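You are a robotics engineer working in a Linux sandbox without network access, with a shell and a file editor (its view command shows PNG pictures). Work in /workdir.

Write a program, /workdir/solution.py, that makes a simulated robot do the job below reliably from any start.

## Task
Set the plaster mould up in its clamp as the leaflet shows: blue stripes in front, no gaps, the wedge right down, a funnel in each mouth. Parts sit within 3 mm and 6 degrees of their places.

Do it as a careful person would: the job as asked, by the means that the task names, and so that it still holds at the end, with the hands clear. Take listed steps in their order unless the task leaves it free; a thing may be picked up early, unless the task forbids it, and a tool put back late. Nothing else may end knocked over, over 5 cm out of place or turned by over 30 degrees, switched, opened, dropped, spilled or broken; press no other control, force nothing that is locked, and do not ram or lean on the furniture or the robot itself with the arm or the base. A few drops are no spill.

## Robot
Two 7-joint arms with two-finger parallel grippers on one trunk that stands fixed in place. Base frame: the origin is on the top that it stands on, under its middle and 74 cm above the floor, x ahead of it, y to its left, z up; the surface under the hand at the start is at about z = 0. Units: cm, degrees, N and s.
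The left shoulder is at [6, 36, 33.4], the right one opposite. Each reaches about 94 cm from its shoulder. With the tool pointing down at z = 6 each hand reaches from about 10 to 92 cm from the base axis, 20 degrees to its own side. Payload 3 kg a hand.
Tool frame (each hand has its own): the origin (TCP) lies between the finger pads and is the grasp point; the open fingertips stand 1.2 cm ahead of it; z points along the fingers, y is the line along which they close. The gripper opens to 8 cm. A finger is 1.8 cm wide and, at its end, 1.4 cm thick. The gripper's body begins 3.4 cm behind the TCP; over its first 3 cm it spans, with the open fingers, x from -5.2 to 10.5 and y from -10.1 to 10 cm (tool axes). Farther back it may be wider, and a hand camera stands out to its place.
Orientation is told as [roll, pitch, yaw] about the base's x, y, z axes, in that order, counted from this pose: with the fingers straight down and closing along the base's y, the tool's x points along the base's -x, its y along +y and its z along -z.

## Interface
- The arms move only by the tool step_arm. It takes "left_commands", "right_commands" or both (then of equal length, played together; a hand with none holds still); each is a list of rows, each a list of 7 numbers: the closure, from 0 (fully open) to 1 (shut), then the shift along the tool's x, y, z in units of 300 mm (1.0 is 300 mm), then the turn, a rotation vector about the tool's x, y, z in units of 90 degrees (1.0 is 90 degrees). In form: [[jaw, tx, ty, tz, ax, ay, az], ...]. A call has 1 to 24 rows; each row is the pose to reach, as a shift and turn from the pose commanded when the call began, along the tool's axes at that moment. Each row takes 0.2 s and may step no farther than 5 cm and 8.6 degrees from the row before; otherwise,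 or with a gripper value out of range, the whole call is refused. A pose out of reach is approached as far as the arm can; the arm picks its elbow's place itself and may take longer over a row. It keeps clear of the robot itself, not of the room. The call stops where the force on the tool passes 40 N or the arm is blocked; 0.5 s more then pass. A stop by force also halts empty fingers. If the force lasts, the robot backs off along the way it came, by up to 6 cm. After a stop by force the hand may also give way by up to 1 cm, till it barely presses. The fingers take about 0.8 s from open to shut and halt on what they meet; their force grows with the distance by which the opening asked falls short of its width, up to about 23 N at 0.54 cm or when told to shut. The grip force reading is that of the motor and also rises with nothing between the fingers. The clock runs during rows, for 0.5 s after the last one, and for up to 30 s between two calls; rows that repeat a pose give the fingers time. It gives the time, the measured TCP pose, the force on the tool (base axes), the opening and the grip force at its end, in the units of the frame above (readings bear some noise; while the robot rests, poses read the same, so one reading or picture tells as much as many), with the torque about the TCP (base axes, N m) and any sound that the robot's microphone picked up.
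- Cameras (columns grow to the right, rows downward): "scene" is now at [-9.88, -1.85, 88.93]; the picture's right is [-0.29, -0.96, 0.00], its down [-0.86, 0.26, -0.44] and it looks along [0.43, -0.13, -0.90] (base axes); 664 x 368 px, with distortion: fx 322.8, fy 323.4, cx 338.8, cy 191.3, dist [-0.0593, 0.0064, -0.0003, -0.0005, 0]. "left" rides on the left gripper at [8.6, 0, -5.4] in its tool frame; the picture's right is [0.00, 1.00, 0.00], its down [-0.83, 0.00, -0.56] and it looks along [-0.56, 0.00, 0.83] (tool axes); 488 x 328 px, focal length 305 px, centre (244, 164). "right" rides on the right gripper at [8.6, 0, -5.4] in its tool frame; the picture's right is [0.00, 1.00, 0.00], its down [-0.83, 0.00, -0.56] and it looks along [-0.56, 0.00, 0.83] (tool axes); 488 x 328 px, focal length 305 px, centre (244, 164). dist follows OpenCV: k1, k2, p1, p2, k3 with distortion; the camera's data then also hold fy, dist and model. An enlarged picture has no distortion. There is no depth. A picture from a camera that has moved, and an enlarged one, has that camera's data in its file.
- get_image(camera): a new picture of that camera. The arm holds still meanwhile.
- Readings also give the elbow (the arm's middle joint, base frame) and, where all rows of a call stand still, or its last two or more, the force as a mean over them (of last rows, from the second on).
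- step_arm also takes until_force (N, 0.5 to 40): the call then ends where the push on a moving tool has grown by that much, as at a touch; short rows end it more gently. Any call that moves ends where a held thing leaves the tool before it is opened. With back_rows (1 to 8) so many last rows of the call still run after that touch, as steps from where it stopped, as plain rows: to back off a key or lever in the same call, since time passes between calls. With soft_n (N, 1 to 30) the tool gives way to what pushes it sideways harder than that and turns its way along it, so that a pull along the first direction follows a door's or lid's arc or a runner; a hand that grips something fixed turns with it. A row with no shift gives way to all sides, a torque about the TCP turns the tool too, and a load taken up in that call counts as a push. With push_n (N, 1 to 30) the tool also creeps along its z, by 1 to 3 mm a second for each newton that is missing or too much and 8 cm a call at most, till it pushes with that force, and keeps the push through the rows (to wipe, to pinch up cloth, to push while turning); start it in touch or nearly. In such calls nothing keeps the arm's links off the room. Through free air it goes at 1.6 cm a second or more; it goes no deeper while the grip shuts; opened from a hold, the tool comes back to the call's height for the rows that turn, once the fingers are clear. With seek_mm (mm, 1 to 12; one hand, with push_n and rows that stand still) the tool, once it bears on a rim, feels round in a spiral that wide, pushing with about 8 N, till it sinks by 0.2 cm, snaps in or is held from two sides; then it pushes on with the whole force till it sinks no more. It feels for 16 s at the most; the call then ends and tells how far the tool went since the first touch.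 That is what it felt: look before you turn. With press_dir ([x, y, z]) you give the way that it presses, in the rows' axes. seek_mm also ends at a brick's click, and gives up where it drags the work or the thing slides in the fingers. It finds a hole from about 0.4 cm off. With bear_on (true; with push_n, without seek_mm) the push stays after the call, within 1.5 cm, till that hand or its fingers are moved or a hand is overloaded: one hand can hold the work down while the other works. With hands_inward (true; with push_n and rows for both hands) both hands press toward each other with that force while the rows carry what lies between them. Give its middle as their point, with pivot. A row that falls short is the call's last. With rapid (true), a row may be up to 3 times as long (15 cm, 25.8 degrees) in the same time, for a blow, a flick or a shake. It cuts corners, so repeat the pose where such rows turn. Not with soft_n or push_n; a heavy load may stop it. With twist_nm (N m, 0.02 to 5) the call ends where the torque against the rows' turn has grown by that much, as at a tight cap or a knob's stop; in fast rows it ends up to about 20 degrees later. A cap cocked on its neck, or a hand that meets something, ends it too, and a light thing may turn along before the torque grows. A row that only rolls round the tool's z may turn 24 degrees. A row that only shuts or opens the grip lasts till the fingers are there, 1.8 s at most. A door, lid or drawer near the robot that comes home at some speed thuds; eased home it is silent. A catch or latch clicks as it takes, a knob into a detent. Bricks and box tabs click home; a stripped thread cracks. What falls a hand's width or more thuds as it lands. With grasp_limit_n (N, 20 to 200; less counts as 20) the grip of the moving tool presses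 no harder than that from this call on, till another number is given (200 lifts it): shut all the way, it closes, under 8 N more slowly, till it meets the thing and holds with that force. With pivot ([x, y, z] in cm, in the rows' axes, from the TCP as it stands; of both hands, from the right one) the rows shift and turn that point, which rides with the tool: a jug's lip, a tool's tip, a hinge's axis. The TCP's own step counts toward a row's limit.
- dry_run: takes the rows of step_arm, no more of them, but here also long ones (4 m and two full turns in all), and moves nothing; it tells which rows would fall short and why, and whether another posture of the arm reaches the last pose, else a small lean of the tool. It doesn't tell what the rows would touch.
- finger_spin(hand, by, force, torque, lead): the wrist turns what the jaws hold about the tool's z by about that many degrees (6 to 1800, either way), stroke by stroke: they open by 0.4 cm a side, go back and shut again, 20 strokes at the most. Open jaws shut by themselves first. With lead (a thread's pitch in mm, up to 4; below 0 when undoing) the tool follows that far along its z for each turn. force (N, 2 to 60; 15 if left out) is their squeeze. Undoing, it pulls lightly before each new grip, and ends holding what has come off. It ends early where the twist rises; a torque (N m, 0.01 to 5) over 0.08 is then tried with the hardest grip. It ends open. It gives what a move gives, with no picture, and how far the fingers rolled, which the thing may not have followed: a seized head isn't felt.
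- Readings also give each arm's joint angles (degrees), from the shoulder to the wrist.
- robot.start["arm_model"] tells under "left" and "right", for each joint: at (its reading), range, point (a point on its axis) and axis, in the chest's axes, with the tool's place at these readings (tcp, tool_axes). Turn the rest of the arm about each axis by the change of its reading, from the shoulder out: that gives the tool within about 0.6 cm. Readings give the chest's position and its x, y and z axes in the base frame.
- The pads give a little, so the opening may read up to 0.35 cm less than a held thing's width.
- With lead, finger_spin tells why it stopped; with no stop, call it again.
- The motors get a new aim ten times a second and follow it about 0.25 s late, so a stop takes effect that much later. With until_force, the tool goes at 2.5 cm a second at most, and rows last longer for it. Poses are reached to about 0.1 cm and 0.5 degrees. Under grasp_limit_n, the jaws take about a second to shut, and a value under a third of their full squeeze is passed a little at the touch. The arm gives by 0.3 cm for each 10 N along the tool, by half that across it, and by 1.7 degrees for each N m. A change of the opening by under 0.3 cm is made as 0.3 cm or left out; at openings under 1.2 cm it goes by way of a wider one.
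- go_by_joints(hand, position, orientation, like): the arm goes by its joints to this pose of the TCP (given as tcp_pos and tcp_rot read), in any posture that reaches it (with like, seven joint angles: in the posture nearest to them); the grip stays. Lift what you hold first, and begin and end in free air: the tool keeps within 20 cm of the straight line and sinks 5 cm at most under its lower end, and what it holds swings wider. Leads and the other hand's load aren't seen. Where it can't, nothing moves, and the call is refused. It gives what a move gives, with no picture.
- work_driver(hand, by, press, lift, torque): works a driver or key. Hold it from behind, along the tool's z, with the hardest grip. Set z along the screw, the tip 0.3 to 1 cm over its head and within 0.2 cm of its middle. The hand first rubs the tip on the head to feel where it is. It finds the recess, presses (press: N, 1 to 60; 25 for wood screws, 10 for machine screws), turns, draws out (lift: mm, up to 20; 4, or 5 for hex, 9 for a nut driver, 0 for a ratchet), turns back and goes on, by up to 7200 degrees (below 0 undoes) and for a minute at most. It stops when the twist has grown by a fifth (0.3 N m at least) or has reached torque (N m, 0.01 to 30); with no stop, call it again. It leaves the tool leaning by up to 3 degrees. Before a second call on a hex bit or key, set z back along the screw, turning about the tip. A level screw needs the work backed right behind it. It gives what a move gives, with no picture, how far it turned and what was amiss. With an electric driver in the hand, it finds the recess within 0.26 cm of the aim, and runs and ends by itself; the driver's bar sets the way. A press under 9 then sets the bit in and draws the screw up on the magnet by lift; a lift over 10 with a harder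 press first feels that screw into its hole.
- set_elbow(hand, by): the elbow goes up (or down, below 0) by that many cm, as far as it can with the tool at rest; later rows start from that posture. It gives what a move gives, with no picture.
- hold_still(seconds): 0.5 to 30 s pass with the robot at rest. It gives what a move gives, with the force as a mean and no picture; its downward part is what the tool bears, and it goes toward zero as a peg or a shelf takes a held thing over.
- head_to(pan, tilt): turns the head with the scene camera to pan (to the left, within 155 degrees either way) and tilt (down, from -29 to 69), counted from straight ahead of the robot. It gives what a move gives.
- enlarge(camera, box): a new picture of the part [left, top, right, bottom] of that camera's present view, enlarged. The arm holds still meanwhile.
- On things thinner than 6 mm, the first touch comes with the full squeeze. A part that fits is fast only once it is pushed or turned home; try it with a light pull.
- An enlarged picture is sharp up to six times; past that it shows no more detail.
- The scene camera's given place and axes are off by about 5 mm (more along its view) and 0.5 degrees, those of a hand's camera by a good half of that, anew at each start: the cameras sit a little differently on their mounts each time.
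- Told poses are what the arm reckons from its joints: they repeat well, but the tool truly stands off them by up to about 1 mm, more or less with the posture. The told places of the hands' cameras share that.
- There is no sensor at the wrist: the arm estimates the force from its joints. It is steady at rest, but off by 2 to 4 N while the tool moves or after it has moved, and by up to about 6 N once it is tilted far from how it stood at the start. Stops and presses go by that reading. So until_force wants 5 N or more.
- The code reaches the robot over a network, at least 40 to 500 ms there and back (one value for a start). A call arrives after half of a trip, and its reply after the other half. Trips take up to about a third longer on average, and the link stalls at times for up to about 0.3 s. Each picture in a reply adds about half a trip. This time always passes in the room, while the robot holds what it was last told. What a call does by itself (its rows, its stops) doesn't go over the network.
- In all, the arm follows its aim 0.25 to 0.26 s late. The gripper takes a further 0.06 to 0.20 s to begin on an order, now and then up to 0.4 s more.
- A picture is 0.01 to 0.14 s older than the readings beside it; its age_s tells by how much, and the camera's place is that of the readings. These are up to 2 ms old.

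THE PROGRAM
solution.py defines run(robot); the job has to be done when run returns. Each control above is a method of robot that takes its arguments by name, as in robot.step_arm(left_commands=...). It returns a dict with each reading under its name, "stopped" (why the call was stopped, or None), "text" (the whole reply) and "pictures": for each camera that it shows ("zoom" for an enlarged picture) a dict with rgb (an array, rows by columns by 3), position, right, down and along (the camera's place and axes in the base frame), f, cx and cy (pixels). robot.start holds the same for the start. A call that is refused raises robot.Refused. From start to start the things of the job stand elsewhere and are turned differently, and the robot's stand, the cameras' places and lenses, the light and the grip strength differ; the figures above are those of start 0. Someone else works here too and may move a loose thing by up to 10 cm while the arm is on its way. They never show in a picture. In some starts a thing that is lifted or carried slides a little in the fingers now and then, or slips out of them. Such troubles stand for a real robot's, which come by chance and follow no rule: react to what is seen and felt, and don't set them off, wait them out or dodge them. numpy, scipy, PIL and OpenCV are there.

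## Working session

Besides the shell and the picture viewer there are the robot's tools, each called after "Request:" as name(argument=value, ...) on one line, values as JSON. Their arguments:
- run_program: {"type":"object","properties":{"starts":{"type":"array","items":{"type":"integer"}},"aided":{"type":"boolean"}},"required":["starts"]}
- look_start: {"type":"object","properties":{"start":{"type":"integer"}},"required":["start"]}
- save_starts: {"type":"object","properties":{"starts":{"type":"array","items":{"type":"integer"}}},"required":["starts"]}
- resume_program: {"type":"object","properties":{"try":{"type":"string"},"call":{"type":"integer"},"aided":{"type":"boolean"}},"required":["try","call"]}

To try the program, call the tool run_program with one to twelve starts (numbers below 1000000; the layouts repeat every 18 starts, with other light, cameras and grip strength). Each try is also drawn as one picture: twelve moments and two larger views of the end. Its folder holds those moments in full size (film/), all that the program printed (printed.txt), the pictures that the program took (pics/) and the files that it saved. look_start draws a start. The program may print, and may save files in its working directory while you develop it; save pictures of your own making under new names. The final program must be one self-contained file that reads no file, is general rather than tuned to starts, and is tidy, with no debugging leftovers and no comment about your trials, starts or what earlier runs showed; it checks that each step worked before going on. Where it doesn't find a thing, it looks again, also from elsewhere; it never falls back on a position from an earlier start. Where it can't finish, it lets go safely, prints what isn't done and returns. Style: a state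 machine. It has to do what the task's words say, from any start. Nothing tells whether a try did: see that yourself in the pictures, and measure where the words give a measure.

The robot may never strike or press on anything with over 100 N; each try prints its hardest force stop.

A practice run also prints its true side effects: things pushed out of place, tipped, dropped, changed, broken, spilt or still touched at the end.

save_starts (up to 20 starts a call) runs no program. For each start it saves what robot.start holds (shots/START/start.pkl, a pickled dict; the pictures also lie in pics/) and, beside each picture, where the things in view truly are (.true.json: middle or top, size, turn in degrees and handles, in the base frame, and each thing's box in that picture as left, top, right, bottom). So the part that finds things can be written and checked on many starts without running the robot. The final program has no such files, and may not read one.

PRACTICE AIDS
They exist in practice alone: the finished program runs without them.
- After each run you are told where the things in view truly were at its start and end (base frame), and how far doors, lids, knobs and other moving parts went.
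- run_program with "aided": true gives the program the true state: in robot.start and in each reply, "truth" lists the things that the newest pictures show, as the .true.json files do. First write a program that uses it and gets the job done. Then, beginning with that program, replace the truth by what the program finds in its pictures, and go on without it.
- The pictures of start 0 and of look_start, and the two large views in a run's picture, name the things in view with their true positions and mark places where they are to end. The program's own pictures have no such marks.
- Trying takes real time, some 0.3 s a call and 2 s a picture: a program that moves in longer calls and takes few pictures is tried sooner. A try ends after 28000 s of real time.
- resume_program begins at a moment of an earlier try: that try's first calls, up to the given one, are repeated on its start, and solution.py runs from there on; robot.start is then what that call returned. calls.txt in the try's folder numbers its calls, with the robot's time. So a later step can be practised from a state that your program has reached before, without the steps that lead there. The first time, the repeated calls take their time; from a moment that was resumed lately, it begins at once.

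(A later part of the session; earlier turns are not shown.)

```bash
cd /workdir && cat src/35_parts.py src/40_vision.py
```

```text
# ---------------------------------------------------------------- the things of the job
# Their frames follow the leaflet: x runs from the plain post to the slanted one, y to the back, z up.

WIDTH, HEIGHT, FLOOR = 5.6, 7.8, 1.2
END, MIDDLE, PAD = 3.0, 4.2, 2.0
MOUTH, STRIPE = 0.85, 4.45
CAVITY = ((MOUTH, HEIGHT), (MOUTH, 5.8), (1.5, 3.3), (1.5, 2.9), (0.9, 1.2))
WEDGE_PROFILE = ((0, 0), (1.56, 0), (2.85, 10.4), (0, 10.4))
FUNNEL_SPOUT, FUNNEL_BOWL = ((0.55, 0), (0.75, 0.35), (0.75, 1.3)), ((1.15, 1.3), (1.75, 2.6), (1.75, 4.0))


@dataclass(eq=False)
class Kind:
    name: str
    colour: str
    shape: Shape
    boxes: Boxes


@dataclass(eq=False)
class Thing:
    kind: Kind
    pose: np.ndarray

    @property
    def centre(self):
        return apply(self.pose, self.kind.shape.centre)

    @property
    def boxes(self):
        return self.kind.boxes.at(self.pose)


def plain_kind(name, colour, solids, **details):
    return Kind(name, colour, Shape(solids, **details), Boxes.spanning(*map(bounds, solids)))


def mould_kind(name, thickness, open_sides):
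    lines = []
    for side in open_sides:
        outline = [(y, z) for y, z in CAVITY] + [(-y, z) for y, z in CAVITY[::-1]]
        lines += [(np.array([(side * thickness / 2, y, z) for y, z in outline]), side * EX),
                  (arc(MOUTH, HEIGHT, side * thickness / 2, 90 * side, 90 * side + 180), EZ)]

    def hollow(points):
        radii, heights = np.array(CAVITY[::-1]).T
        radius = np.interp(points[:, 2], heights, radii, left=0)
        return np.any([np.hypot(points[:, 0] - side * thickness / 2, points[:, 1]) < radius for side in open_sides], 0)

    body = brick(-thickness / 2, thickness / 2, -WIDTH / 2, WIDTH / 2, 0, HEIGHT)
    return plain_kind(name, "cream", [body], lines=lines, hollow=hollow)


def funnel_kind():
    bowl = Boxes.spanning((-1.75, 1.75, -0.7, 0.7, 1.5, 4.0))
    boxes = [Boxes.spanning((-0.6, 0.6, -0.6, 0.6, 0, 1.5))] + [bowl.at(frame(rotation=turn(EZ, 45 * i))) for i in range(4)]
    shape = Shape([lathe(*FUNNEL_SPOUT), lathe(*FUNNEL_BOWL)], lines=[(arc(1.57, 4.0), EZ)])
    return Kind("funnel", "yellow", shape, Boxes.joined(boxes))


def clamp_kind():
    rail = prism(((2.88, FLOOR), (3.6, FLOOR), (3.6, 2.0), (3.1, 2.0), (2.88, 1.65)), 11.15)[:, [1, 0, 2]] + 11.17 * EX
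    slanted_post = prism(((22.35, FLOOR), (23.0, 6.6), (23.33, 7.2), (25.35, 7.2), (25.35, FLOOR)), 3.35)
    return plain_kind("clamp", "slate", [
        brick(-2, 25.35, -4, 4, 0, FLOOR), rail, rail * (1, -1, 1), brick(-2, 0, -3.35, 3.35, FLOOR, 7.7),
        slanted_post, brick(-4.1, -2, -2, 2, 0, 0.45), brick(25.35, 27.5, -2, 2, 0, 0.45)], spacing=0.5)


def leaflet_kind():
    lean = frame((0, 0, 0.75), turn(EX, -30))
    sheet = apply(lean, brick(-21, 21, 0, 0.1, 0, 29.7))
    return Kind("leaflet", "paper", Shape([sheet], spacing=1.0), Boxes.spanning((-21, 21, 0, 15, 0, 29.7)).at(lean))


KEYED_END = mould_kind("keyed mould end", END, [1])
MIDDLE_PIECE = mould_kind("middle mould piece", MIDDLE, [1, -1])
SOCKETED_END = mould_kind("socketed mould end", END, [-1])
BLOCK = plain_kind("pressure block", "brown", [brick(-PAD / 2, PAD / 2, -WIDTH / 2, WIDTH / 2, 0, 7.0)])
WEDGE = plain_kind("wedge", "red", [prism(WEDGE_PROFILE, 2.2)])
FUNNEL = funnel_kind()
CLAMP = clamp_kind()
STAND = plain_kind("funnel stand", "wood", [brick(-11.77, 11.77, -2.8, 2.8, 0, 2.2)], spacing=0.5)
LEAFLET = leaflet_kind()
# ---------------------------------------------------------------- pictures and pose fitting

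# Each paint as ranges of its tint, counted from the table's.
PAINTS = {
    "cream": ((-0.14, 0.08), (-0.42, -0.05), (-0.25, 0.0)),
    "paper": ((-0.12, 0.12), (-0.50, -0.14), (-0.30, -0.05)),
    "slate": ((-0.12, 0.14), (-0.80, -0.33), (-0.40, -0.15)),
    "wood": ((-0.50, -0.06), (0.04, 0.75), (-0.10, 0.22)),
    "brown": ((-0.22, 0.22), (0.14, 1.30), (0.07, 0.70)),
    "red": ((0.30, 1.80), (0.25, 2.20), (0.30, 2.00)),
    "yellow": ((-2.60, -0.28), (0.22, 2.80), (-0.07, 0.45)),
}
LEVEL = (5.0, 5.0, 0.001, 0.01, 0.01, 45.0)
ABOUT_LEVEL = (5.0, 5.0, 0.3, 0.4, 0.4, 45.0)
ANY_WAY = (5.0, 5.0, 2.0, 15.0, 15.0, 45.0)
MOUNT_SPREAD = (0.3, 0.3, 0.4, 0.35, 0.35, 0.35)


def twisted(twist):
    return frame(twist[:3], rotation_matrix(twist[3:]))


def tint(rgb):
    """Logarithms of red and blue against green, of red against blue, and of red against green."""
    return np.log(rgb + 4.0) @ np.array([[1, 1, 1], [-2, 0, -1], [1, -1, 0]], np.float32)


@dataclass
class Eye:
    """What is learnt about one camera: how it truly sits on its mount, and the tint the table has for it."""
    mount: np.ndarray = field(default_factory=lambda: np.zeros(6))
    table: np.ndarray = None
    calibrated: bool = False


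class View:
    """One picture without distortion, or several enlargements of the same sight pasted together."""

    def __init__(self, eye, pictures, robot_balls):
        first = pictures[0]
        self.eye, self.robot_balls = eye, robot_balls
        self.told = frame(first["position"], Rotation.from_matrix(
            np.transpose([first["right"], first["down"], first["along"]])).as_matrix())
        self.focal = max(picture["f"] for picture in pictures)
        self.middle = np.array([first["cx"], first["cy"]]) * self.focal / first["f"]
        self.size = (np.array(first["rgb"].shape[1::-1]) * self.focal / first["f"]).astype(int)
        image = self.enlarged(first)
        for picture in pictures[1:]:
            tile = self.enlarged(picture)
            inside = cv2.erode((tile.min(2) > 0).astype(np.uint8), None, iterations=2)[..., None]
            x, y, width, height = cv2.boundingRect(inside)
            part, tile, inside = (array[y:y + height, x:x + width] for array in (image, tile, inside))
            gain = cv2.blur(part * inside + 1e-3, (61, 61)) / cv2.blur(tile * inside + 1e-3, (61, 61))
            np.copyto(part, tile * gain, where=inside > 0)
        self.image = cv2.GaussianBlur(image, (0, 0), 0.7)
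        if eye.table is None:
            ground = np.stack(np.meshgrid(np.arange(10, 46), np.arange(-60, 61, 2), [0.0]), -1).reshape(-1, 3)
            eye.table = np.median(tint(self.colours(self.project(ground[self.sees(ground, ())]))), axis=0)

    def enlarged(self, picture):
        scale = self.focal / picture["f"]
        corner = self.middle - scale * np.array([picture["cx"], picture["cy"]]) + (scale - 1) / 2
        return cv2.warpAffine(picture["rgb"].astype(np.float32) + 0.5, np.c_[scale * np.eye(2), corner], tuple(self.size))

    @property
    def pose(self):
        return self.told @ twisted(self.eye.mount)

    def project(self, points):
        local = apply(inverse(self.pose), points)
        return self.middle + self.focal * local[..., :2] / np.maximum(local[..., 2:], 0.01)

    def shows(self, points, margin=4):
        pixels = self.project(points)
        return ((pixels > margin) & (pixels < self.size - margin)).all(-1)

    def colours(self, pixels):
        if pixels.size == 0:
            return np.zeros((*pixels.shape[:-1], 3))
        grid = (pixels - 0.5).astype(np.float32).reshape(len(pixels), -1, 2)
        found = cv2.remap(self.image, grid, None, cv2.INTER_LINEAR, borderMode=cv2.BORDER_REPLICATE)
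        return found.reshape(*pixels.shape[:-1], 3)

    def painted(self, colours, paint):
        shade = tint(colours) - self.eye.table
        low, high = np.transpose(PAINTS[paint])
        return ((shade > low) & (shade < high)).all(-1)

    def sees(self, points, cover):
        """Which points lie in the picture with neither the robot nor the given things in front of them."""
        eye = self.pose[:3, 3]
        rays, balls = points - eye, self.robot_balls[:, :3] - eye
        nearest = np.clip(rays @ balls.T / (rays * rays).sum(1, keepdims=True), 0, 1)[..., None] * rays[:, None]
        seen = self.shows(points) & (np.linalg.norm(nearest - balls, axis=2) > self.robot_balls[:, 3]).all(1)
        for thing in cover:
            if seen.any():
                back = inverse(thing.pose)
                seen[seen] = ~thing.kind.shape.hides(apply(back, points[seen]), apply(back, eye))
        return seen

    def outline(self, thing, cover):
        """Indices of the thing's edge points that should show as edges."""
        shape = thing.kind.shape
        sight = unit(apply(inverse(thing.pose), self.pose[:3, 3]) - shape.points)
        facing = np.einsum("nij,nj->ni", shape.normals, sight)
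        rim = facing.prod(1) < 0
        chosen = np.flatnonzero(rim | (shape.sharp & (facing.min(1) > 0.12)))
        return chosen[self.sees(apply(thing.pose, shape.points[chosen]), [thing, *cover])]

    def find_edges(self, points, tangents, reach):
        """For each edge point: where the nearest clear edge lies within reach (cm), its normal and its contrast."""
        pixels = self.project(points)
        along = unit(self.project(points + 0.01 * tangents) - pixels)
        across = along[:, ::-1] * (-1, 1)
        span = max(2.0, reach * self.focal / np.linalg.norm(points.mean(0) - self.pose[:3, 3]))
        offsets = np.arange(-np.ceil(span) - 1.5, np.ceil(span) + 1.6, 0.5)
        line = pixels[:, None] + offsets[:, None] * across[:, None]
        profile = sum(self.colours(line + side * along[:, None]) for side in (-2, 0, 2)) / 3
        slope = np.linalg.norm(profile[:, 4:] - profile[:, :-4], axis=2) / np.sqrt(profile[:, 2:-2].mean(2) / 100 + 0.1)
        before, here, after, offsets = slope[:, :-2], slope[:, 1:-1], slope[:, 2:], offsets[3:-3]
        merit = ((here > before) & (here >= after)) * np.minimum(here, 30) * np.exp(-1.4 * (offsets / span) ** 2)
        best = np.arange(len(points)), merit.argmax(1)
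        fine = 0.25 * (before - after)[best] / np.minimum((before - 2 * here + after)[best], -1e-6)
        return pixels + (offsets[best[1]] + fine)[:, None] * across, across, here[best] * (merit[best] > 0), span


def fit(thing, views, cover=(), spread=LEVEL, reaches=(0.8, 0.5, 0.3, 0.15), axes=np.eye(3), eye=None):
    """The thing moved so that its edges lie on those of the pictures.

    spread tells how freely it may shift and turn along the axes; a given eye has its mount fitted as well.
    """
    shape, start = thing.kind.shape, frame(thing.centre, axes)
    twist = np.zeros(6)
    stiffness = np.r_[spread, MOUNT_SPREAD if eye else np.full(6, 1e-6)] ** -2.0

    def moved():
        return Thing(thing.kind, start @ twisted(twist) @ inverse(start) @ thing.pose)

    for reach in reaches:
        now, matches = moved(), []
        for view in views:
            chosen = view.outline(now, cover)
            if len(chosen):
                found = view.find_edges(apply(now.pose, shape.points[chosen]), shape.tangents[chosen] @ now.pose[:3, :3].T, reach)
                matches.append((view, chosen, *found))
        for _ in range(3):
            now, normal = moved(), np.diag(stiffness)
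            pull = stiffness * np.r_[twist, eye.mount if eye else np.zeros(6)]
            for view, chosen, pixels, across, contrast, span in matches:
                points = apply(now.pose, shape.points[chosen])
                local = apply(inverse(view.pose), points)
                misses = ((view.project(points) - pixels) * across).sum(1)
                slope = np.c_[across, -(across * local[:, :2]).sum(1) / local[:, 2]] * view.focal / local[:, 2:]
                in_axes = slope @ view.pose[:3, :3].T @ axes
                jacobian = np.c_[in_axes, np.radians(np.cross((points - now.centre) @ axes, in_axes)),
                                 -slope, -np.radians(np.cross(local, slope))]
                weights = np.clip((contrast - 6) / 20, 0, 1) / (1 + (misses / max(0.6, span / 4)) ** 2) / 2
                normal += jacobian.T @ (weights[:, None] * jacobian)
                pull += jacobian.T @ (weights * misses)
            step = np.linalg.solve(normal, -pull)
            twist = twist + step[:6]
            if eye:
                eye.mount = eye.mount + step[6:]
    return moved()


@dataclass
class Evidence:
    """How a supposed thing agrees with pictures: shares of its edges found, of its skin in its paint, and in sight."""
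    edges: float
    paint: float
    in_sight: float

    @property
    def score(self):
        return self.edges * min(1.0, self.paint / 0.7) * min(1.0, self.in_sight / 0.5) ** 0.5


def edges_found(thing, view, chosen, slack=0.08):
    if not len(chosen):
        return np.zeros(0)
    points = apply(thing.pose, thing.kind.shape.points[chosen])
    pixels, _, contrast, span = view.find_edges(points, thing.kind.shape.tangents[chosen] @ thing.pose[:3, :3].T, 2 * slack)
    return np.clip((contrast - 5) / 8, 0, 1) * (np.linalg.norm(pixels - view.project(points), axis=1) < max(1.2, span / 2))


def evidence(thing, view, cover=()):
    shape = thing.kind.shape
    facing = (shape.skin_normals * unit(apply(inverse(thing.pose), view.pose[:3, 3]) - shape.skin)).sum(1)
    skin, weights = apply(thing.pose, shape.skin[facing > 0.15]), facing[facing > 0.15]
    own, seen = ~shape.hides(shape.skin[facing > 0.15], apply(inverse(thing.pose), view.pose[:3, 3])), view.sees(skin, cover)
    found = edges_found(thing, view, view.outline(thing, cover))
    if len(found) < 8 or not (own & seen).any():
        return Evidence(0.0, 0.0, 0.0)
    painted = view.painted(view.colours(view.project(skin[own & seen])), thing.kind.colour)
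    return Evidence(found.mean(), np.average(painted, weights=weights[own & seen]), np.average(seen[own], weights=weights[own]))
```

```bash
cd /workdir && cat src/45_finding.py src/50_body.py src/55_robot.py
```

```text
# ---------------------------------------------------------------- finding things

CELL, DIRECTIONS = 0.25, 12
TABLE = np.array([(-4.0, 72.0), (-100.0, 100.0)])


def resting(kind, up, base=0.0):
    """Pose of a thing with the given direction of its own upward, its centre over the origin and its foot at base."""
    up = unit(up)
    rotation = turn(unit(np.cross(up, EZ)) if abs(up[2]) < 1 else EX, angle_of(up, EZ))
    x, y, _ = rotation @ kind.shape.centre
    return frame((-x, -y, base - (kind.shape.corners @ rotation[2]).min()), rotation)


class Template:
    """The level outline by which a thing that rests one way up is known from above."""

    def __init__(self, kind, up=EZ, base=0.0, level=None, band=0.8, yaws=(0, 360), tries=2, odds=1.0, bare=()):
        self.kind, self.pose, self.tries, self.odds, shape = kind, resting(kind, up, base), tries, odds, kind.shape
        self.bare = apply(self.pose, np.reshape(bare, (-1, 3)))[:, :2]
        points, skin, rotation = apply(self.pose, shape.points), apply(self.pose, shape.skin), self.pose[:3, :3]
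        tangents, upward = shape.tangents @ rotation.T, shape.normals @ rotation[2]
        above = apply(inverse(self.pose), (0, -1, 500))
        on_top = (shape.skin_normals @ rotation[2] > 0.3) & ~shape.hides(shape.skin, above)
        self.level = np.median(skin[on_top, 2]) if level is None else level
        edge = (upward.max(1) > 0.05) & (shape.sharp | (upward.min(1) <= 0.05)) & ~shape.hides(shape.points, above)
        edge = self.spread(edge & (np.abs(points[:, 2] - self.level) < band) & (np.abs(tangents[:, 2]) < 0.95), 50)
        self.outline, self.slopes = points[edge, :2], np.degrees(np.arctan2(tangents[edge, 1], tangents[edge, 0]))
        self.inside = skin[self.spread(on_top & (np.abs(skin[:, 2] - self.level) < band), 16), :2]
        self.radius = np.linalg.norm(np.r_[self.outline, self.inside, self.bare], axis=1).max()
        self.yaws = np.arange(*yaws, min(12.0, 36 / self.radius))

    @staticmethod
    def spread(mask, count):
        chosen = np.flatnonzero(mask)
        return chosen[np.linspace(0, len(chosen) - 1, min(count, len(chosen))).astype(int)]

    def flatten(self, view, area):
        """The picture as it lies on this template's level, and the place of each of its cells."""
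        xs, ys = (np.arange(low - self.radius - 1, high + self.radius + 1, CELL) for low, high in area)
        places = np.stack(np.meshgrid(xs, ys, [self.level], indexing="ij"), -1)[:, :, 0]
        pixels = view.project(places)
        steps = [np.gradient(pixels, axis=axis) / 4 for axis in (0, 1)]
        flat = sum(view.colours(pixels + a * steps[0] + b * steps[1]) for a in (-1, 1) for b in (-1, 1)) / 4
        return flat, view.shows(places), places

    def match(self, view, area):
        """Likely poses within the area, the best first."""
        flat, shown, places = self.flatten(view, area)
        paint = (view.painted(flat, self.kind.colour) & shown).astype(np.uint8)
        if paint.sum() < 20:
            return []
        gx, gy = (cv2.Sobel(flat, -1, *order) / 4 / np.sqrt(flat.mean(2, keepdims=True) / 100 + 0.1) for order in ((0, 1), (1, 0)))
        xx, xy, yy = (gx * gx).sum(2), (gx * gy).sum(2), (gy * gy).sum(2)
        angles = np.radians(np.arange(DIRECTIONS) * 180 / DIRECTIONS).astype(np.float32)
        across = [np.sqrt(np.abs(xx * s * s - 2 * xy * s * c + yy * c * c)) for s, c in zip(np.sin(angles), np.cos(angles))]
        strength = [np.clip((across[i] - 1.6 * across[i - DIRECTIONS // 2] - 3) / 4, 0, 5) for i in range(DIRECTIONS)]
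        answers = [np.rint((a + cv2.dilate(a, None)) / 2).astype(np.uint8) for a in strength]
        margin = int(self.radius / CELL) + 2
        rows, columns = np.array(paint.shape) - 2 * margin

        def window(image, offset):
            i, j = margin + np.rint(offset / CELL).astype(int)
            return image[i:i + rows, j:j + columns]

        best, best_yaw = np.zeros((rows, columns), np.int16), np.zeros((rows, columns))
        for yaw in self.yaws:
            spin = turn(EZ, yaw)[:2, :2].T
            directions = np.rint((self.slopes + yaw) * DIRECTIONS / 180).astype(int) % DIRECTIONS
            edges = sum(window(answers[d], offset) for d, offset in zip(directions, self.outline @ spin))
            painted = sum(window(paint, offset) for offset in self.inside @ spin).astype(np.int16)
            score = edges * (painted - sum(window(paint, offset) for offset in self.bare @ spin))
            best_yaw[score > best] = yaw
            best = np.maximum(best, score)
        share = best / (5 * len(self.outline) * len(self.inside))
        peaks, poses = np.argwhere((best == cv2.dilate(best, np.ones((7, 7)))) & (share > 0.2)), []
        for i, j in sorted(peaks, key=lambda peak: -share[tuple(peak)])[:200]:
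            pose = frame((*places[i + margin, j + margin, :2], 0), turn(EZ, best_yaw[i, j])) @ self.pose
            if all(distance(pose, other) > 1 for other in poses):
                poses.append(pose)
        return poses


FACING, HALF, ROUND = (-140, -40), (0, 180), (0, 1)
WEDGE_SLANT, FUNNEL_SIDE = unit((10.4, 0, -1.29)), unit((0.92, 0, 0.39))
LEAFLET_TEMPLATE = Template(LEAFLET, base=0.7, level=1.2, band=2.5, yaws=FACING, tries=5,
                            bare=[(x, -2, 0) for x in np.linspace(-20, 20, 14)])
CLAMP_TEMPLATE = Template(CLAMP, level=1.4, band=1.1, yaws=FACING)
STAND_TEMPLATE = Template(STAND, yaws=HALF, tries=3)
PART_TEMPLATES = [
    Template(MIDDLE_PIECE, yaws=HALF, tries=8), Template(KEYED_END, tries=10), Template(BLOCK, yaws=HALF, tries=3),
    Template(WEDGE, base=0.5), Template(WEDGE, -WEDGE_SLANT), Template(FUNNEL, base=0.9, yaws=ROUND, tries=8),
    Template(FUNNEL, FUNNEL_SIDE, level=1.8, band=1.8, tries=4, odds=0.9),
    Template(FUNNEL, -EZ, level=1.0, band=1.2, yaws=ROUND, odds=0.8), Template(KEYED_END, EX, odds=0.85),
    Template(MIDDLE_PIECE, EX, odds=0.85), Template(WEDGE, EY, odds=0.85), Template(WEDGE, -EY, odds=0.85),
    *(Template(kind, up, yaws=HALF, odds=0.8) for kind, up in (
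        (MIDDLE_PIECE, EY), (MIDDLE_PIECE, -EZ), (KEYED_END, -EX), (KEYED_END, EY), (KEYED_END, -EZ), (BLOCK, EX), (BLOCK, EY))),
]


def spun(thing, axis, degrees, about=None):
    """The thing turned about an axis of the base frame, by default through its centre."""
    point = frame(thing.centre if about is None else about)
    return Thing(thing.kind, point @ frame(rotation=turn(axis, degrees)) @ inverse(point) @ thing.pose)


def overlap(thing, others, allowed=0.7):
    solid = [other.boxes for other in others if STAND not in (thing.kind, other.kind)]
    return bool(solid) and thing.kind.boxes.gap(thing.pose, Boxes.joined(solid))[0] < -allowed


def explained(thing, view, others):
    """Share of the thing's place in the picture that one of the others fills already."""
    eye = view.pose[:3, 3]
    behind = eye + 3 * (apply(thing.pose, thing.kind.shape.skin[::4]) - eye)
    return max((o.kind.shape.hides(apply(inverse(o.pose), behind), apply(inverse(o.pose), eye)).mean() for o in others), default=0)


def settle_on(guess, view, cover):
    """The best of several fits from near a rough guess; long things have many parallel edges to mistake."""
    starts = [guess, spun(guess, EZ, 180)] if guess.kind is WEDGE else [guess]
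    if guess.kind.shape.radius > 8:
        starts = [Thing(guess.kind, guess.pose @ frame((x, y, 0))) for x in (-0.7, 0, 0.7) for y in (-0.6, 0, 0.6)]
    spread = ABOUT_LEVEL if guess.kind.shape.radius > 8 else LEVEL
    fits = [fit(start, [view], cover, spread, reaches=(0.7, 0.4, 0.2)) for start in starts]
    return max(((evidence(thing, view, cover).score, thing) for thing in fits), key=lambda pair: pair[0])


def discover(view, templates, area, known):
    """Things in the area that the picture shows besides the known ones, each with its score, the best first."""
    candidates = []
    for template in templates:
        guesses = (Thing(template.kind, pose) for pose in template.match(view, area))
        guesses = (g for g in guesses if not overlap(g, known, 1.2) and view.sees(apply(g.pose, g.kind.shape.corners), known).any())
        for guess in itertools.islice(guesses, template.tries):
            score, thing = settle_on(guess, view, known)
            candidates.append((score * template.odds, template.odds, thing))
    found = []
    for score, odds, thing in sorted(candidates, key=lambda candidate: -candidate[0]):
        others = [*known, *(other for _, other in found)]
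        alike = [other for other in others if other.kind.colour == thing.kind.colour]
        if score > 0.3 and not overlap(thing, others) and explained(thing, view, alike) < 0.5:
            score = odds * evidence(thing, view, others).score
            if score > 0.45:
                found.append((score, thing))
    return found
# ---------------------------------------------------------------- the robot's own body

HAND_CAMERA = frame((8.6, 0, -5.4), np.transpose([EY, unit((-0.83, 0, -0.56)), unit((-0.56, 0, 0.83))]))
FULLY_OPEN = 8.0
LOOKOUT, ASIDE = np.array([15.0, -35, 0, 115, 0, 95, -20]), np.array([-30.0, -35, 0, 115, 0, 95, -20])
MAST = plain_kind("camera mast", "", [
    brick(-5.2, 5.2, -5.2, 5.2, 0, 8), brick(-12, 8, -3, 3, 8, 12.5), brick(-5, 2, -2.2, 2.2, 12.5, 28),
    brick(-11, -1, -2.2, 2.2, 28, 50), brick(-16, -8, -2.5, 2.5, 50, 80)], spacing=5)
ARM_BASE = plain_kind("arm base", "", [
    brick(-15.5, 7.2, -9.5, 9.5, 0, 3), brick(-13, 6.5, -7.5, 7.5, 3, 14), brick(-6.5, 6.5, -6.5, 6.5, 14, 27),
    brick(-10, 10, -10, 10, 27, 41)], spacing=5)


def hand_boxes(width):
    """The gripper with its camera and wrist, in the tool frame."""
    half = width / 2
    return Boxes.spanning(
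        (-0.9, 0.9, half, half + 1.4, -2.0, 1.2), (-0.9, 0.9, -half - 1.4, -half, -2.0, 1.2),
        (-1.05, 1.05, half, half + 2.5, -3.4, -1.4), (-1.05, 1.05, -half - 2.5, -half, -3.4, -1.4),
        (-2.0, 2.0, -10.2, 10.2, -11.0, -3.4), (-5.2, -2.0, -1.7, 1.7, -8.2, -4.5), (8.0, 11.0, -1.3, 1.3, -8.5, -5.0),
        (2.0, 9.0, -0.7, 0.7, -10.0, -7.0), (-4.5, 4.5, -10.0, 10.0, -15.5, -11.0))


def finger_balls(tool, width):
    balls = np.array([(0, side * (width / 2 + out), z, radius) for side in (-1, 1)
                      for out, z, radius in ((0.8, 0.5, 1.35), (0.8, -0.7, 1.35), (1.4, -2.2, 1.8), (1.4, -3.8, 2.0))])
    return np.c_[apply(tool, balls[:, :3]), balls[:, 3]]


def arm_balls(chain, angles):
    """Balls (x, y, z, radius) that cover an arm from its upper arm to its flange, for a stack of postures."""
    links = chain.links(angles)
    elbow, wrist = (apply(links[..., i, :, :], chain.points[i][None]) for i in (3, 4))
    flange = apply(links[..., 6, :, :] @ chain.tool, [(0, 0, -16), (0, 0, -23)])
    upper = chain.shoulder + np.array([[0.25], [0.5], [0.75], [1.0]]) * (elbow - chain.shoulder)
    fore = elbow + np.array([[0.2], [0.4], [0.6], [0.8], [1.0]]) * (wrist - elbow)
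    centres = np.concatenate([upper, fore, flange], -2)
    radii = np.array([8.0, 8.0, 9.0, 10.0, 9.0, 8.0, 9.5, 10.5, 9.0, 6.0, 7.5])
    return np.concatenate([centres, np.broadcast_to(radii[:, None], (*centres.shape[:-1], 1))], -1)
# ---------------------------------------------------------------- driving the robot

class Trouble(Exception):
    """Something did not go as planned."""


class Rig:
    """The robot with its latest readings."""

    def __init__(self, robot):
        self.robot, self.readings = robot, dict(robot.start)
        chest = frame(self.readings["chest position"], np.transpose(self.readings["chest axes"]))
        self.hands = [Hand(self, side, Chain(self.readings["arm_model"][side], chest)) for side in HANDS]
        self.head_eye = Eye()

    def call(self, control, **arguments):
        try:
            reply = getattr(self.robot, control)(**arguments)
        except self.robot.Refused as refusal:
            raise Trouble(f"{control} was refused: {refusal}") from None
        self.readings.update(reply)
        return reply

    def balls(self):
        return np.vstack([part for hand in self.hands
                          for part in (finger_balls(hand.pose, hand.width), arm_balls(hand.chain, hand.angles))])

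    def overview(self, pan):
        """A sharp picture of the table from the head, pasted together from enlargements."""
        self.call("head_to", pan=pan, tilt=62)
        self.call("hold_still", seconds=0.5)
        height, width = self.robot.start["pictures"]["scene"]["rgb"].shape[:2]
        boxes = [(0, 0, 1, 1)] + [(x, y, x + 0.32, y + 0.34) for x in (0.08, 0.34, 0.6) for y in (0.1, 0.38, 0.66)]
        pictures = [self.call("enlarge", camera="scene", box=[int(v) for v in np.multiply(box, (width, height) * 2)])
                    for box in boxes]
        return View(self.head_eye, [reply["pictures"]["zoom"] for reply in pictures], self.balls())


class Hand:
    def __init__(self, rig, side, chain):
        self.rig, self.side, self.chain = rig, side, chain
        self.eye, self.closure = Eye(), 0.0

    def reading(self, name):
        return np.array(self.rig.readings[f"{self.side}_{name}"], float)

    @property
    def pose(self):
        rotation = Rotation.from_euler("xyz", self.reading("tcp_rot"), degrees=True).as_matrix()
        return frame(self.reading("tcp_pos"), rotation @ TOOL_DOWN)

    @property
    def angles(self):
        return self.reading("joint angles")

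    @property
    def width(self):
        return float(self.reading("gripper_width"))

    def rows(self, goal, speed):
        change = inverse(self.pose) @ goal
        shift, spin = change[:3, 3], rotation_vector(change[:3, :3])
        count = int(np.clip(np.ceil(max(np.linalg.norm(shift) / (0.2 * speed), np.linalg.norm(spin) / 5)), 1, 24))
        return {f"{self.side}_commands": [[self.closure, *(share * shift / 30).tolist(), *(share * spin / 90).tolist()]
                                          for share in np.arange(1, count + 1) / count]}

    def can_glide(self, goal):
        return "every row is in reach" in self.rig.call("dry_run", **self.rows(goal, 10))["text"]

    def glide(self, goal, speed=10.0, **options):
        """Go straight towards the goal at the speed (cm/s); tells whether the move was stopped on the way."""
        return bool(self.rig.call("step_arm", **self.rows(goal, speed), **options)["stopped"])

    def swing(self, angles):
        goal = self.chain.tool_pose(angles)
        orientation = Rotation.from_matrix(goal[:3, :3] @ TOOL_DOWN).as_euler("xyz", degrees=True)
        reply = self.rig.call("go_by_joints", hand=self.side, position=goal[:3, 3].tolist(),
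                              orientation=orientation.tolist(), like=angles.tolist())
        if reply["stopped"] or distance(self.pose, goal) > 2:
            raise Trouble(f"the {self.side} arm was stopped on its way: {reply['stopped']}")

    def set_jaws(self, width):
        self.closure = float(np.clip(1 - width / FULLY_OPEN, 0, 1))
        self.rig.call("step_arm", **{f"{self.side}_commands": [[self.closure, 0, 0, 0, 0, 0, 0]] * 2})

    def rest(self):
        self.rig.call("hold_still", seconds=0.5)

    def look(self):
        self.rest()
        picture = self.rig.call("get_image", camera=self.side)["pictures"][self.side]
        return View(self.eye, [picture], self.rig.balls())
```

```bash
cd /workdir && cat src/60_planning.py dev/data.py dev/d1.py dev/build.py dev/sheet.py dev/e3.py
```

```text
# ---------------------------------------------------------------- planning

HOVER, SAFE_GAP, TIGHT_GAP, STEEPEST = 9.0, 1.5, 0.3, 62
MOULD_KINDS = (KEYED_END, MIDDLE_PIECE, SOCKETED_END)


def tilt(poses):
    """Angle between the fingers and straight down."""
    return np.degrees(np.arccos(np.clip(-poses[..., 2, 2], -1, 1)))


def backed(poses, by):
    return poses @ frame((0, 0, -by))


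@dataclass
class Grasps:
    """Ways to hold a kind of thing: tool poses in its frame, its width there, the room to leave and how poor each is."""
    poses: np.ndarray
    widths: np.ndarray
    openings: np.ndarray
    costs: np.ndarray


def grasps_of(kind, *families):
    """Each family is a closing axis, a width, the play of the open jaws and grasp points with their costs."""
    rows = []
    for axis, width, play, points in families:
        for sign, angle in itertools.product((1, -1), range(0, 360, 5)):
            z = turn(unit(axis), angle) @ unit(np.cross(axis, np.cross(axis, EZ)))
            rotation = np.transpose([np.cross(sign * unit(axis), z), sign * unit(axis), z])
            rows += [(frame(point, rotation), width, min(FULLY_OPEN, width + play), cost) for *point, cost in points]
    poses, widths, openings, costs = map(np.array, zip(*rows))
    free = hand_boxes(FULLY_OPEN).gap(poses, kind.boxes) > 0.75
    return Grasps(poses[free], widths[free], openings[free], costs[free])


def slab_grasps(kind, thickness, height):
    sides = sorted({0.0, -max(0.0, thickness / 2 - 1.1), max(0.0, thickness / 2 - 1.1)})
    levels = ((height - 2.1, 0.0), (height - 1.5, 0.3), (height - 0.9, 1.0), (height / 2, 0.0), (2.1, 0.0), (1.2, 0.5))
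    return grasps_of(kind, (EY, WIDTH, 2.0, [(x, 0, z, cost + abs(x)) for x in sides for z, cost in levels]),
                     (EX, thickness, 2.0, [(0, y, z, cost + 2) for y in (-1.9, 1.9) for z, cost in levels]))


GRASPS = {
    KEYED_END: slab_grasps(KEYED_END, END, HEIGHT), SOCKETED_END: slab_grasps(SOCKETED_END, END, HEIGHT),
    MIDDLE_PIECE: slab_grasps(MIDDLE_PIECE, MIDDLE, HEIGHT), BLOCK: slab_grasps(BLOCK, PAD, 7.0),
    WEDGE: grasps_of(WEDGE, (EY, 4.4, 2.0, [(x, 0, z, abs(z - 8.4) / 2 + abs(x - 1.3)) for x in (0.9, 1.3, 1.7) for z in (8.4, 9.2)]),
                     (EX + WEDGE_SLANT, 2.3, 2.4, [(1.15, y, 5.8, 2 + abs(y)) for y in (-1, 0, 1)])),
    FUNNEL: grasps_of(FUNNEL, *((turn(EZ, yaw) @ EY, 3.5, 1.2, [(0, 0, 3.2, 0.0), (0, 0, 3.7, 0.4), (0, 0, 4.2, 2.0)])
                                for yaw in range(0, 180, 15))),
}


@dataclass
class Passage:
    """A straight way for the tool, with the arm's posture at its outer end."""
    pose: np.ndarray
    outer: np.ndarray
    cost: float


class Planner:
    """Finds postures and ways for one hand among the things as they stand."""

    def __init__(self, hand, things, wall):
        self.hand, self.chain = hand, hand.chain
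        other = next(h for h in hand.rig.hands if h is not hand)
        balls = arm_balls(other.chain, other.angles)
        surroundings = [Boxes.spanning((-5, wall, -150, 150, -5, 0), (wall, wall + 5, -150, 150, 0, 150)),
                        Boxes(frame(balls[:, :3]), 0.85 * balls[:, [3, 3, 3]]), hand_boxes(FULLY_OPEN).at(other.pose)]
        self.for_hand = Boxes.joined(surroundings + [thing.boxes for thing in things])
        self.for_arm = Boxes.joined(surroundings + [
            thing.boxes for thing in things if np.linalg.norm(thing.pose[:2, 3] - self.chain.shoulder[:2]) > 1])

    def hand_gap(self, poses, boxes):
        return boxes.gap(poses, self.for_hand)

    def arm_gap(self, angles):
        balls = arm_balls(self.chain, angles)
        return (self.for_arm.gap_to_points(balls[..., :3]) - balls[..., 3]).min(-1)

    def strain(self, angles):
        """How awkward postures are: twisted out of the arm's plane, or near the ends of the joints."""
        near_end = np.maximum(0, 22 - self.chain.slack(angles)) / 10
        return (angles[..., 2] / 60) ** 2 + (angles[..., 4] / 70) ** 2 + (near_end ** 2).sum(-1)

    def follow(self, angles, goal):
        """The posture in which the arm would end if its tool went straight to the goal, or None."""
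        start = self.chain.tool_pose(angles)
        count = max(1, int(np.ceil(distance(start, goal) / 5)))
        for pose in blend(start, goal, np.arange(1, count + 1) / count):
            options = self.chain.postures(pose)
            if not len(options):
                return None
            nearest = options[np.argmin(np.linalg.norm(options - angles, axis=1) + 3 * self.strain(options))]
            if np.abs(nearest - angles).max() > 25 or self.chain.slack(nearest).min() < 3 or self.arm_gap(nearest) < 0:
                return None
            angles = nearest
        return angles

    def passage(self, pose, outer, near):
        """The easiest way to be at the pose and to go straight between it and the outer pose, or None."""
        options = self.chain.postures(pose)
        options = options[(self.chain.slack(options).min(1) > 3) & (self.arm_gap(options) > 0.5)] if len(options) else options
        costs = self.strain(options) + np.abs(options - near).max(1, initial=0) / 150
        for i in np.argsort(costs)[:12:4]:
            end = self.follow(options[i], outer)
            if end is not None:
                return Passage(pose, end, (costs[i] + self.strain(end)) / 2)
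        return None

    def path(self, start, end):
        return start + np.linspace(0, 1, 3 + int(np.abs(end - start).max() / 2.5))[:, None] * (end - start)

    def route(self, start, goal, boxes):
        """Postures to swing through from start to goal without touching anything, or None."""
        def stations(angles):
            pose = self.chain.tool_pose(angles)
            higher = [self.follow(angles, raised(pose, height)) for height in (7, 16)]
            side = np.sign(self.chain.axes[0, 2])
            bearing = side * angle_about(EZ, EX, pose[:3, 3] - self.chain.shoulder)
            aloft = np.array([np.clip(bearing, -90, 50), -15, 0, 115, 0, 80, angles[6]])
            return [[]] + [[h] for h in higher if h is not None] + [[h, aloft] for h in higher[:1] if h is not None] + [[aloft]]

        def length(stops):
            return sum(np.abs(b - a).max() + 15 for a, b in zip(stops, stops[1:]))

        ends = np.array([start, goal])
        hand_margin = min(SAFE_GAP, self.hand_gap(self.chain.tool_pose(ends), boxes).min() - 0.2)
        arm_margin = min(SAFE_GAP, self.arm_gap(ends).min() - 0.2)

        def free(a, b):
            path = self.path(a, b)
            return self.arm_gap(path).min() > arm_margin and self.hand_gap(self.chain.tool_pose(path), boxes).min() > hand_margin

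        if free(start, goal):
            return self.legs(start, goal)
        for stops in sorted(([start, *up, *down[::-1], goal] for up in stations(start) for down in stations(goal)), key=length):
            if all(free(a, b) for a, b in zip(stops, stops[1:])):
                return [leg for a, b in zip(stops, stops[1:]) for leg in self.legs(a, b)]
        return None

    def legs(self, start, end):
        """A swing cut into parts on which the tool keeps near the straight line, as the robot asks."""
        points = self.chain.tool_pose(self.path(start, end))[:, :3, 3]
        line = np.linspace(points[0], points[-1], len(points))
        if np.linalg.norm(points - line, axis=1).max() < 12 and points[:, 2].min() > line[:, 2].min() - 3:
            return [end]
        return self.legs(start, (start + end) / 2) + self.legs((start + end) / 2, end)

    def viewpoints(self, target, sights):
        """Postures that aim the hand's camera at the target from the sights (bearing, elevation, range, cost), the best first."""
        bearing, elevation, reach, costs = np.transpose(sights)
        level = turn(EZ, bearing) @ EX
        along = -(np.cos(np.radians(elevation))[:, None] * level + np.sin(np.radians(elevation))[:, None] * EZ)
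        right = np.cross(level, EZ)
        cameras = frame(target - reach[:, None] * along, np.stack([right, np.cross(along, right), along], -1))
        poses = cameras @ inverse(HAND_CAMERA)
        ways = [(costs[i], self.passage(poses[i], poses[i], self.hand.angles))
                for i in np.flatnonzero(self.hand_gap(poses, hand_boxes(FULLY_OPEN)) > SAFE_GAP + 0.5)]
        return [way.outer for _, way in sorted(((cost + way.cost, way) for cost, way in ways if way), key=lambda pair: pair[0])]
import sys,glob,pickle,time; sys.path.insert(0,'/workdir/dev')
from k import *
from sheet import sheet
np.set_printoptions(precision=2,suppress=True,linewidth=170)
KN={'keyed mould end':KEYED_END,'middle mould piece':MIDDLE_PIECE,'socketed mould end':SOCKETED_END,'pressure block':BLOCK,'red wedge':WEDGE,'slip funnel':FUNNEL,'funnel stand':STAND,'leaflet':LEAFLET}
def truth_thing(t):
    k=KN.get(t['name'])
    if k is None: return None
    R=turn(EZ,t['yaw']); c=k.shape.centre.copy()
    if k in(KEYED_END,MIDDLE_PIECE): c[0]+=.15
    if k is LEAFLET: c=np.array([0,9.65,13.25])
    if t['tilt']>5:
        if k is WEDGE: R=R@turn(EY,t['tilt'])
        else: return None
    return Thing(k,frame(np.array(t['centre'])-R@c,R))
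def truths(L):
    d={}
    for p in L:
        for t in p['truth'] or []:
            if not any(n==t['name'] and np.linalg.norm(np.subtract(c,t['centre']))<1 for n,c in d): d[(t['name'],tuple(t['centre']))]=t
    return list(d.values())
D0=pickle.load(open('/workdir/shots/10/start.pkl','rb'))
CH={h:Chain(D0['arm_model'][h],frame(D0['chest position'],np.transpose(D0['chest axes']))) for h in HANDS}
def balls_of(p):
    r=p['read'];out=[]
    for h in HANDS:
        T=frame(r[h+'_tcp_pos'],Rotation.from_euler('xyz',r[h+'_tcp_rot'],degrees=True).as_matrix()@TOOL_DOWN)
        out+=[finger_balls(T,r[h+'_gripper_width']),arm_balls(CH[h],np.array(r[h+'_joint angles'])),base_balls(CH[h])]
    return np.vstack(out)
def survey(f):
    L=pickle.load(open(f,'rb')); eyes={h:Eye() for h in('scene',)+HANDS}
    return [View(eyes['scene'],L[:10],balls_of(L[0]))]+[View(eyes[p['cam']],[p],balls_of(p)) for p in L[10:]],truths(L)
SURVEYS=sorted(glob.glob('/workdir/runs/009_*/log.pkl')+glob.glob('/workdir/runs/010_*/log.pkl'))
def draw(view,things,scale=1,labels=None,crop=None):
    im=cv2.resize(view.image[:,:,::-1].clip(0,255).astype('uint8'),None,fx=scale,fy=scale,interpolation=cv2.INTER_CUBIC)
    for i,t in enumerate(things):
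        ch=view.outline(t,[o for o in things if o is not t]); ok=edges_found(t,view,ch)
        for u,o in zip(view.project(apply(t.pose,t.kind.shape.points[ch])),ok):
            cv2.circle(im,tuple(int(v) for v in (u*scale-.5)*8),7,(0,255,0) if o>.5 else (255,0,255),-1,cv2.LINE_AA,3)
        if labels and view.shows(t.centre): cv2.putText(im,labels[i],tuple(int(v) for v in view.project(t.centre)*scale),0,.5,(255,255,0),1,cv2.LINE_AA)
    if crop is not None:
        u=(view.project(np.array(crop,float))*scale).astype(int); a=u.min(0).clip(0); b=u.max(0); im=im[a[1]:b[1],a[0]:b[0]]
    return im
from data import *
def one(f):
    V,T=survey(f); lines=[];ims=[]
    for vi in eval(sys.argv[1]):
        v=V[vi];t0=time.time(); known=[];sc=[]
        area=TABLE
        if vi: known=list(fix); sc=[0]*len(known); area=area0
        for group in [[CLAMP_TEMPLATE],[LEAFLET_TEMPLATE],PART_TEMPLATES,[STAND_TEMPLATE]][2*(vi>0):]:
            for s,t in discover(v,group,area,known): known.append(t);sc.append(s)
            if len(known)==2 or (group[0] is LEAFLET_TEMPLATE): area=area0=np.array([TABLE[0],known[0].centre[1]+np.array([-52,52])])
        if not vi: fix=[t for t in known if t.kind in(CLAMP,LEAFLET)]
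        line=f'{f[-14:-8]} v{vi} {time.time()-t0:.1f}s '; used=set(); good=[]
        for s,t in zip(sc,known):
            if s==0: continue
            if t.kind in(LEAFLET,CLAMP,STAND): line+=f'{t.kind.name[:2]}({t.centre[0]:.0f},{t.centre[1]:.0f},{heading(t.pose):.0f}){s:.2f} ';continue
            m=[i for i,x in enumerate(T) if KN.get(x['name'].replace('socketed','keyed')) is t.kind and np.linalg.norm(t.centre[:2]-x['centre'][:2])<2.5 and abs(np.degrees(np.arccos(t.pose[2,2].clip(-1,1)))-x['tilt'])<15]
            if m and m[0] not in used: used.add(m[0]);good.append(s)
            else: line+=f'FALSE {t.kind.name[:6]}{t.centre.round().astype(int)}up{t.pose[2,:3].round().astype(int)}{s:.2f} '
        line+=f'min {min(good,default=0):.2f} '
        for i,x in enumerate(T):
            if i not in used and KN.get(x['name']) not in(None,LEAFLET,STAND) and v.sees(np.array([x['centre']]),()).all(): line+=f"MISS {x['name'][:6]}{x['centre']} "
        lines.append(line); ims.append(draw(v,known,labels=[f'{s:.2f}' for s in sc]))
        cv2.imwrite(f'../v/d_{f.split("start")[1].split("/")[0]}_{vi}.png',ims[-1])
    return '\n'.join(lines)
from multiprocessing import Pool
with Pool(2) as p:
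    for r in p.imap(one,SURVEYS): print(r)
"""build.py [extra.py]: solution.py = src/*.py (+ extra, which overrides run)"""
import glob,sys
parts=[open(f).read().strip('\n') for f in sorted(glob.glob('/workdir/src/*.py'))]
lib='\n\n\n'.join(parts)+'\n'
open('/workdir/dev/k.py','w').write(lib)
if len(sys.argv)>1 and sys.argv[1]=='lib': sys.exit()
open('/workdir/solution.py','w').write(lib+''.join('\n\n'+open(f).read() for f in sys.argv[1:]))
import pickle,sys,cv2,numpy as np
def sheet(ims,cols=4,out='/workdir/v/a.png',size=None):
    size=size or ims[0].shape[1::-1]
    ims=[cv2.resize(i,size,interpolation=cv2.INTER_AREA if i.shape[1]>size[0] else cv2.INTER_CUBIC) for i in ims]
    while len(ims)%cols: ims.append(np.zeros_like(ims[0]))
    cv2.imwrite(out,np.vstack([np.hstack(ims[i:i+cols]) for i in range(0,len(ims),cols)]))
if __name__=='__main__':
    L=pickle.load(open(sys.argv[1],'rb'))
    idx=eval(sys.argv[2]) if len(sys.argv)>2 else range(len(L))
    ims=[]
    for i in idx:
        im=L[i]['rgb'][:,:,::-1].copy(); cv2.putText(im,f"{i} {L[i].get('tag','')}",(5,18),0,.6,(0,255,0),1); ims.append(im)
    sheet(ims,int(sys.argv[3]) if len(sys.argv)>3 else 4,size=eval(sys.argv[4]) if len(sys.argv)>4 else None)
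def rpy(R): return Rotation.from_matrix(R@TOOL_DOWN).as_euler('xyz',degrees=True)
def run(robot):
    np.set_printoptions(precision=1,suppress=True,linewidth=170)
    x=X(robot); d=robot.start
    chest=frame(d['chest position'],np.transpose(d['chest axes']))
    C={h:Chain(d['arm_model'][h],chest) for h in HANDS}
    def go(h,q):
        T=C[h].tool_pose(np.array(q,float))
        try: x.last=robot.go_by_joints(hand=h,position=T[:3,3].tolist(),orientation=rpy(T[:3,:3]).tolist(),like=list(map(float,q)))
        except robot.Refused as e: print('REFUSED',h,q,e)
    CAM=frame((8.6,0,-5.4),np.transpose([[0,1,0],unit((-.83,0,-.56)),unit((-.56,0,.83))]))
    def look(h,eye,at):
        z=unit(np.subtract(at,eye)); r=unit(np.cross(EZ,z)); T=frame(eye,np.transpose([r,np.cross(z,r),z]))@inverse(CAM)
        Q=C[h].postures(T); Q=Q[Q[:,3]>40]; q=Q[np.argmin(np.abs(Q-[0,0,0,120,0,70,-45])@[.5,.3,1,.2,1,.3,.3]+10*np.maximum(0,15-C[h].slack(Q)).sum(1))]
        go(h,q); x.last=robot.hold_still(seconds=.5); x.pic(h,tag=str(eye))
    for h in HANDS: go(h,[-10,-35,0,115,0,95,-20])
    look('right',(30,-50,40),(0,0,25)); look('right',(45,-10,40),(0,0,22)); look('right',(45,-20,35),(4,36,12))
    x.save()
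```

View /workdir/start0/pics/000_scene.png

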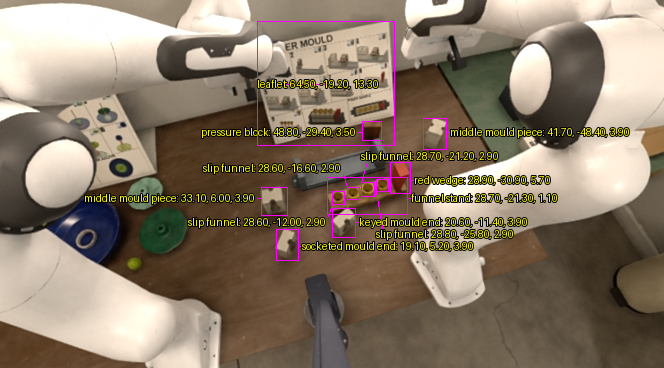

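```bash
cd /workdir && ls runs runs/004_start10 runs/007_start1 v | head -120; python3 - <<'E'
import pickle
for f in ['runs/004_start10','runs/006_start10','runs/007_start1','runs/007_start16']:
    L=pickle.load(open(f+'/log.pkl','rb')); print(f,len(L),[ (i,p['cam'],p.get('tag','')) for i,p in enumerate(L)][:40]); print(L[0].keys())
E
```

```text
runs:
002_start1
003_start10
004_start10
006_start10
007_start1
007_start16
008_start4
009_start0
009_start4
010_start19
010_start20
010_start21
010_start23
010_start24
010_start25
010_start26
010_start27
010_start29
010_start31
010_start32
010_start34
011_start10

runs/004_start10:
calls.txt
film
film.png
log.pkl
pics
printed.txt
solution.py

runs/007_start1:
calls.txt
film
film.png
log.pkl
pics
printed.txt
solution.py

v:
a.png
b.png
d_0_0.png
d_19_0.png
d_20_0.png
d_21_0.png
d_23_0.png
d_24_0.png
d_25_0.png
d_26_0.png
d_27_0.png
d_29_0.png
d_31_0.png
d_32_0.png
d_34_0.png
d_4_0.png
m0.png
m1.png
m2.png
runs/004_start10 17 [(0, 'right', 'front'), (1, 'right', 'frontz'), (2, 'right', 'frontz'), (3, 'right', 'y45'), (4, 'right', 'y90'), (5, 'right', 'y90near'), (6, 'right', ''), (7, 'right', 'front2'), (8, 'right', 'y-45'), (9, 'right', 'y-90'), (10, 'right', 'y-90near'), (11, 'right', ''), (12, 'right', 'rightpost'), (13, 'right', ''), (14, 'right', 'leftpost'), (15, 'right', ''), (16, 'scene', '')]
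dict_keys(['position', 'right', 'down', 'along', 'f', 'cx', 'cy', 'age_s', 'rgb', 'cam', 'tag', 'truth', 'read'])
runs/006_start10 20 [(0, 'right', 'leftend'), (1, 'right', 'rightend'), (2, 'right', 'rightend2'), (3, 'right', 'mid'), (4, 'right', 'mid'), (5, 'right', 'mid'), (6, 'right', 'mid2'), (7, 'right', 'mid2'), (8, 'right', 'wedge'), (9, 'right', 'wedge'), (10, 'right', 'block'), (11, 'left', 'funnel'), (12, 'left', 'funnel'), (13, 'left', 'keyed'), (14, 'left', 'keyed'), (15, 'left', 'sock'), (16, 'left', 'sock'), (17, 'left', 'hand'), (18, 'left', 'hand90'), (19, 'left', 'hand90')]
dict_keys(['position', 'right', 'down', 'along', 'f', 'cx', 'cy', 'age_s', 'rgb', 'cam', 'tag', 'truth', 'read'])
runs/007_start1 20 [(0, 'right', 'clamp'), (1, 'right', 'clamp'), (2, 'right', 'clamp'), (3, 'right', 'clamp'), (4, 'right', 'clamp'), (5, 'right', 'clamp'), (6, 'right', 'clamp'), (7, 'right', 'rpost'), (8, 'right', 'lpost'), (9, 'right', 'stand'), (10, 'right', 'stand'), (11, 'right', 'slot'), (12, 'right', 'wedge'), (13, 'left', 'funnel'), (14, 'left', 'funnel'), (15, 'left', 'funnel'), (16, 'left', 'w8'), (17, 'left', 'w5.6'), (18, 'left', 'w3.5'), (19, 'left', 'w0')]
dict_keys(['position', 'right', 'down', 'along', 'f', 'cx', 'cy', 'age_s', 'rgb', 'cam', 'tag', 'truth', 'read'])
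runs/007_start16 20 [(0, 'right', 'clamp'), (1, 'right', 'clamp'), (2, 'right', 'clamp'), (3, 'right', 'clamp'), (4, 'right', 'clamp'), (5, 'right', 'clamp'), (6, 'right', 'clamp'), (7, 'right', 'rpost'), (8, 'right', 'lpost'), (9, 'right', 'stand'), (10, 'right', 'stand'), (11, 'right', 'slot'), (12, 'right', 'wedge'), (13, 'left', 'funnel'), (14, 'left', 'funnel'), (15, 'left', 'funnel'), (16, 'left', 'w8'), (17, 'left', 'w5.6'), (18, 'left', 'w3.5'), (19, 'left', 'w0')]
dict_keys(['position', 'right', 'down', 'along', 'f', 'cx', 'cy', 'age_s', 'rgb', 'cam', 'tag', 'truth', 'read'])
```

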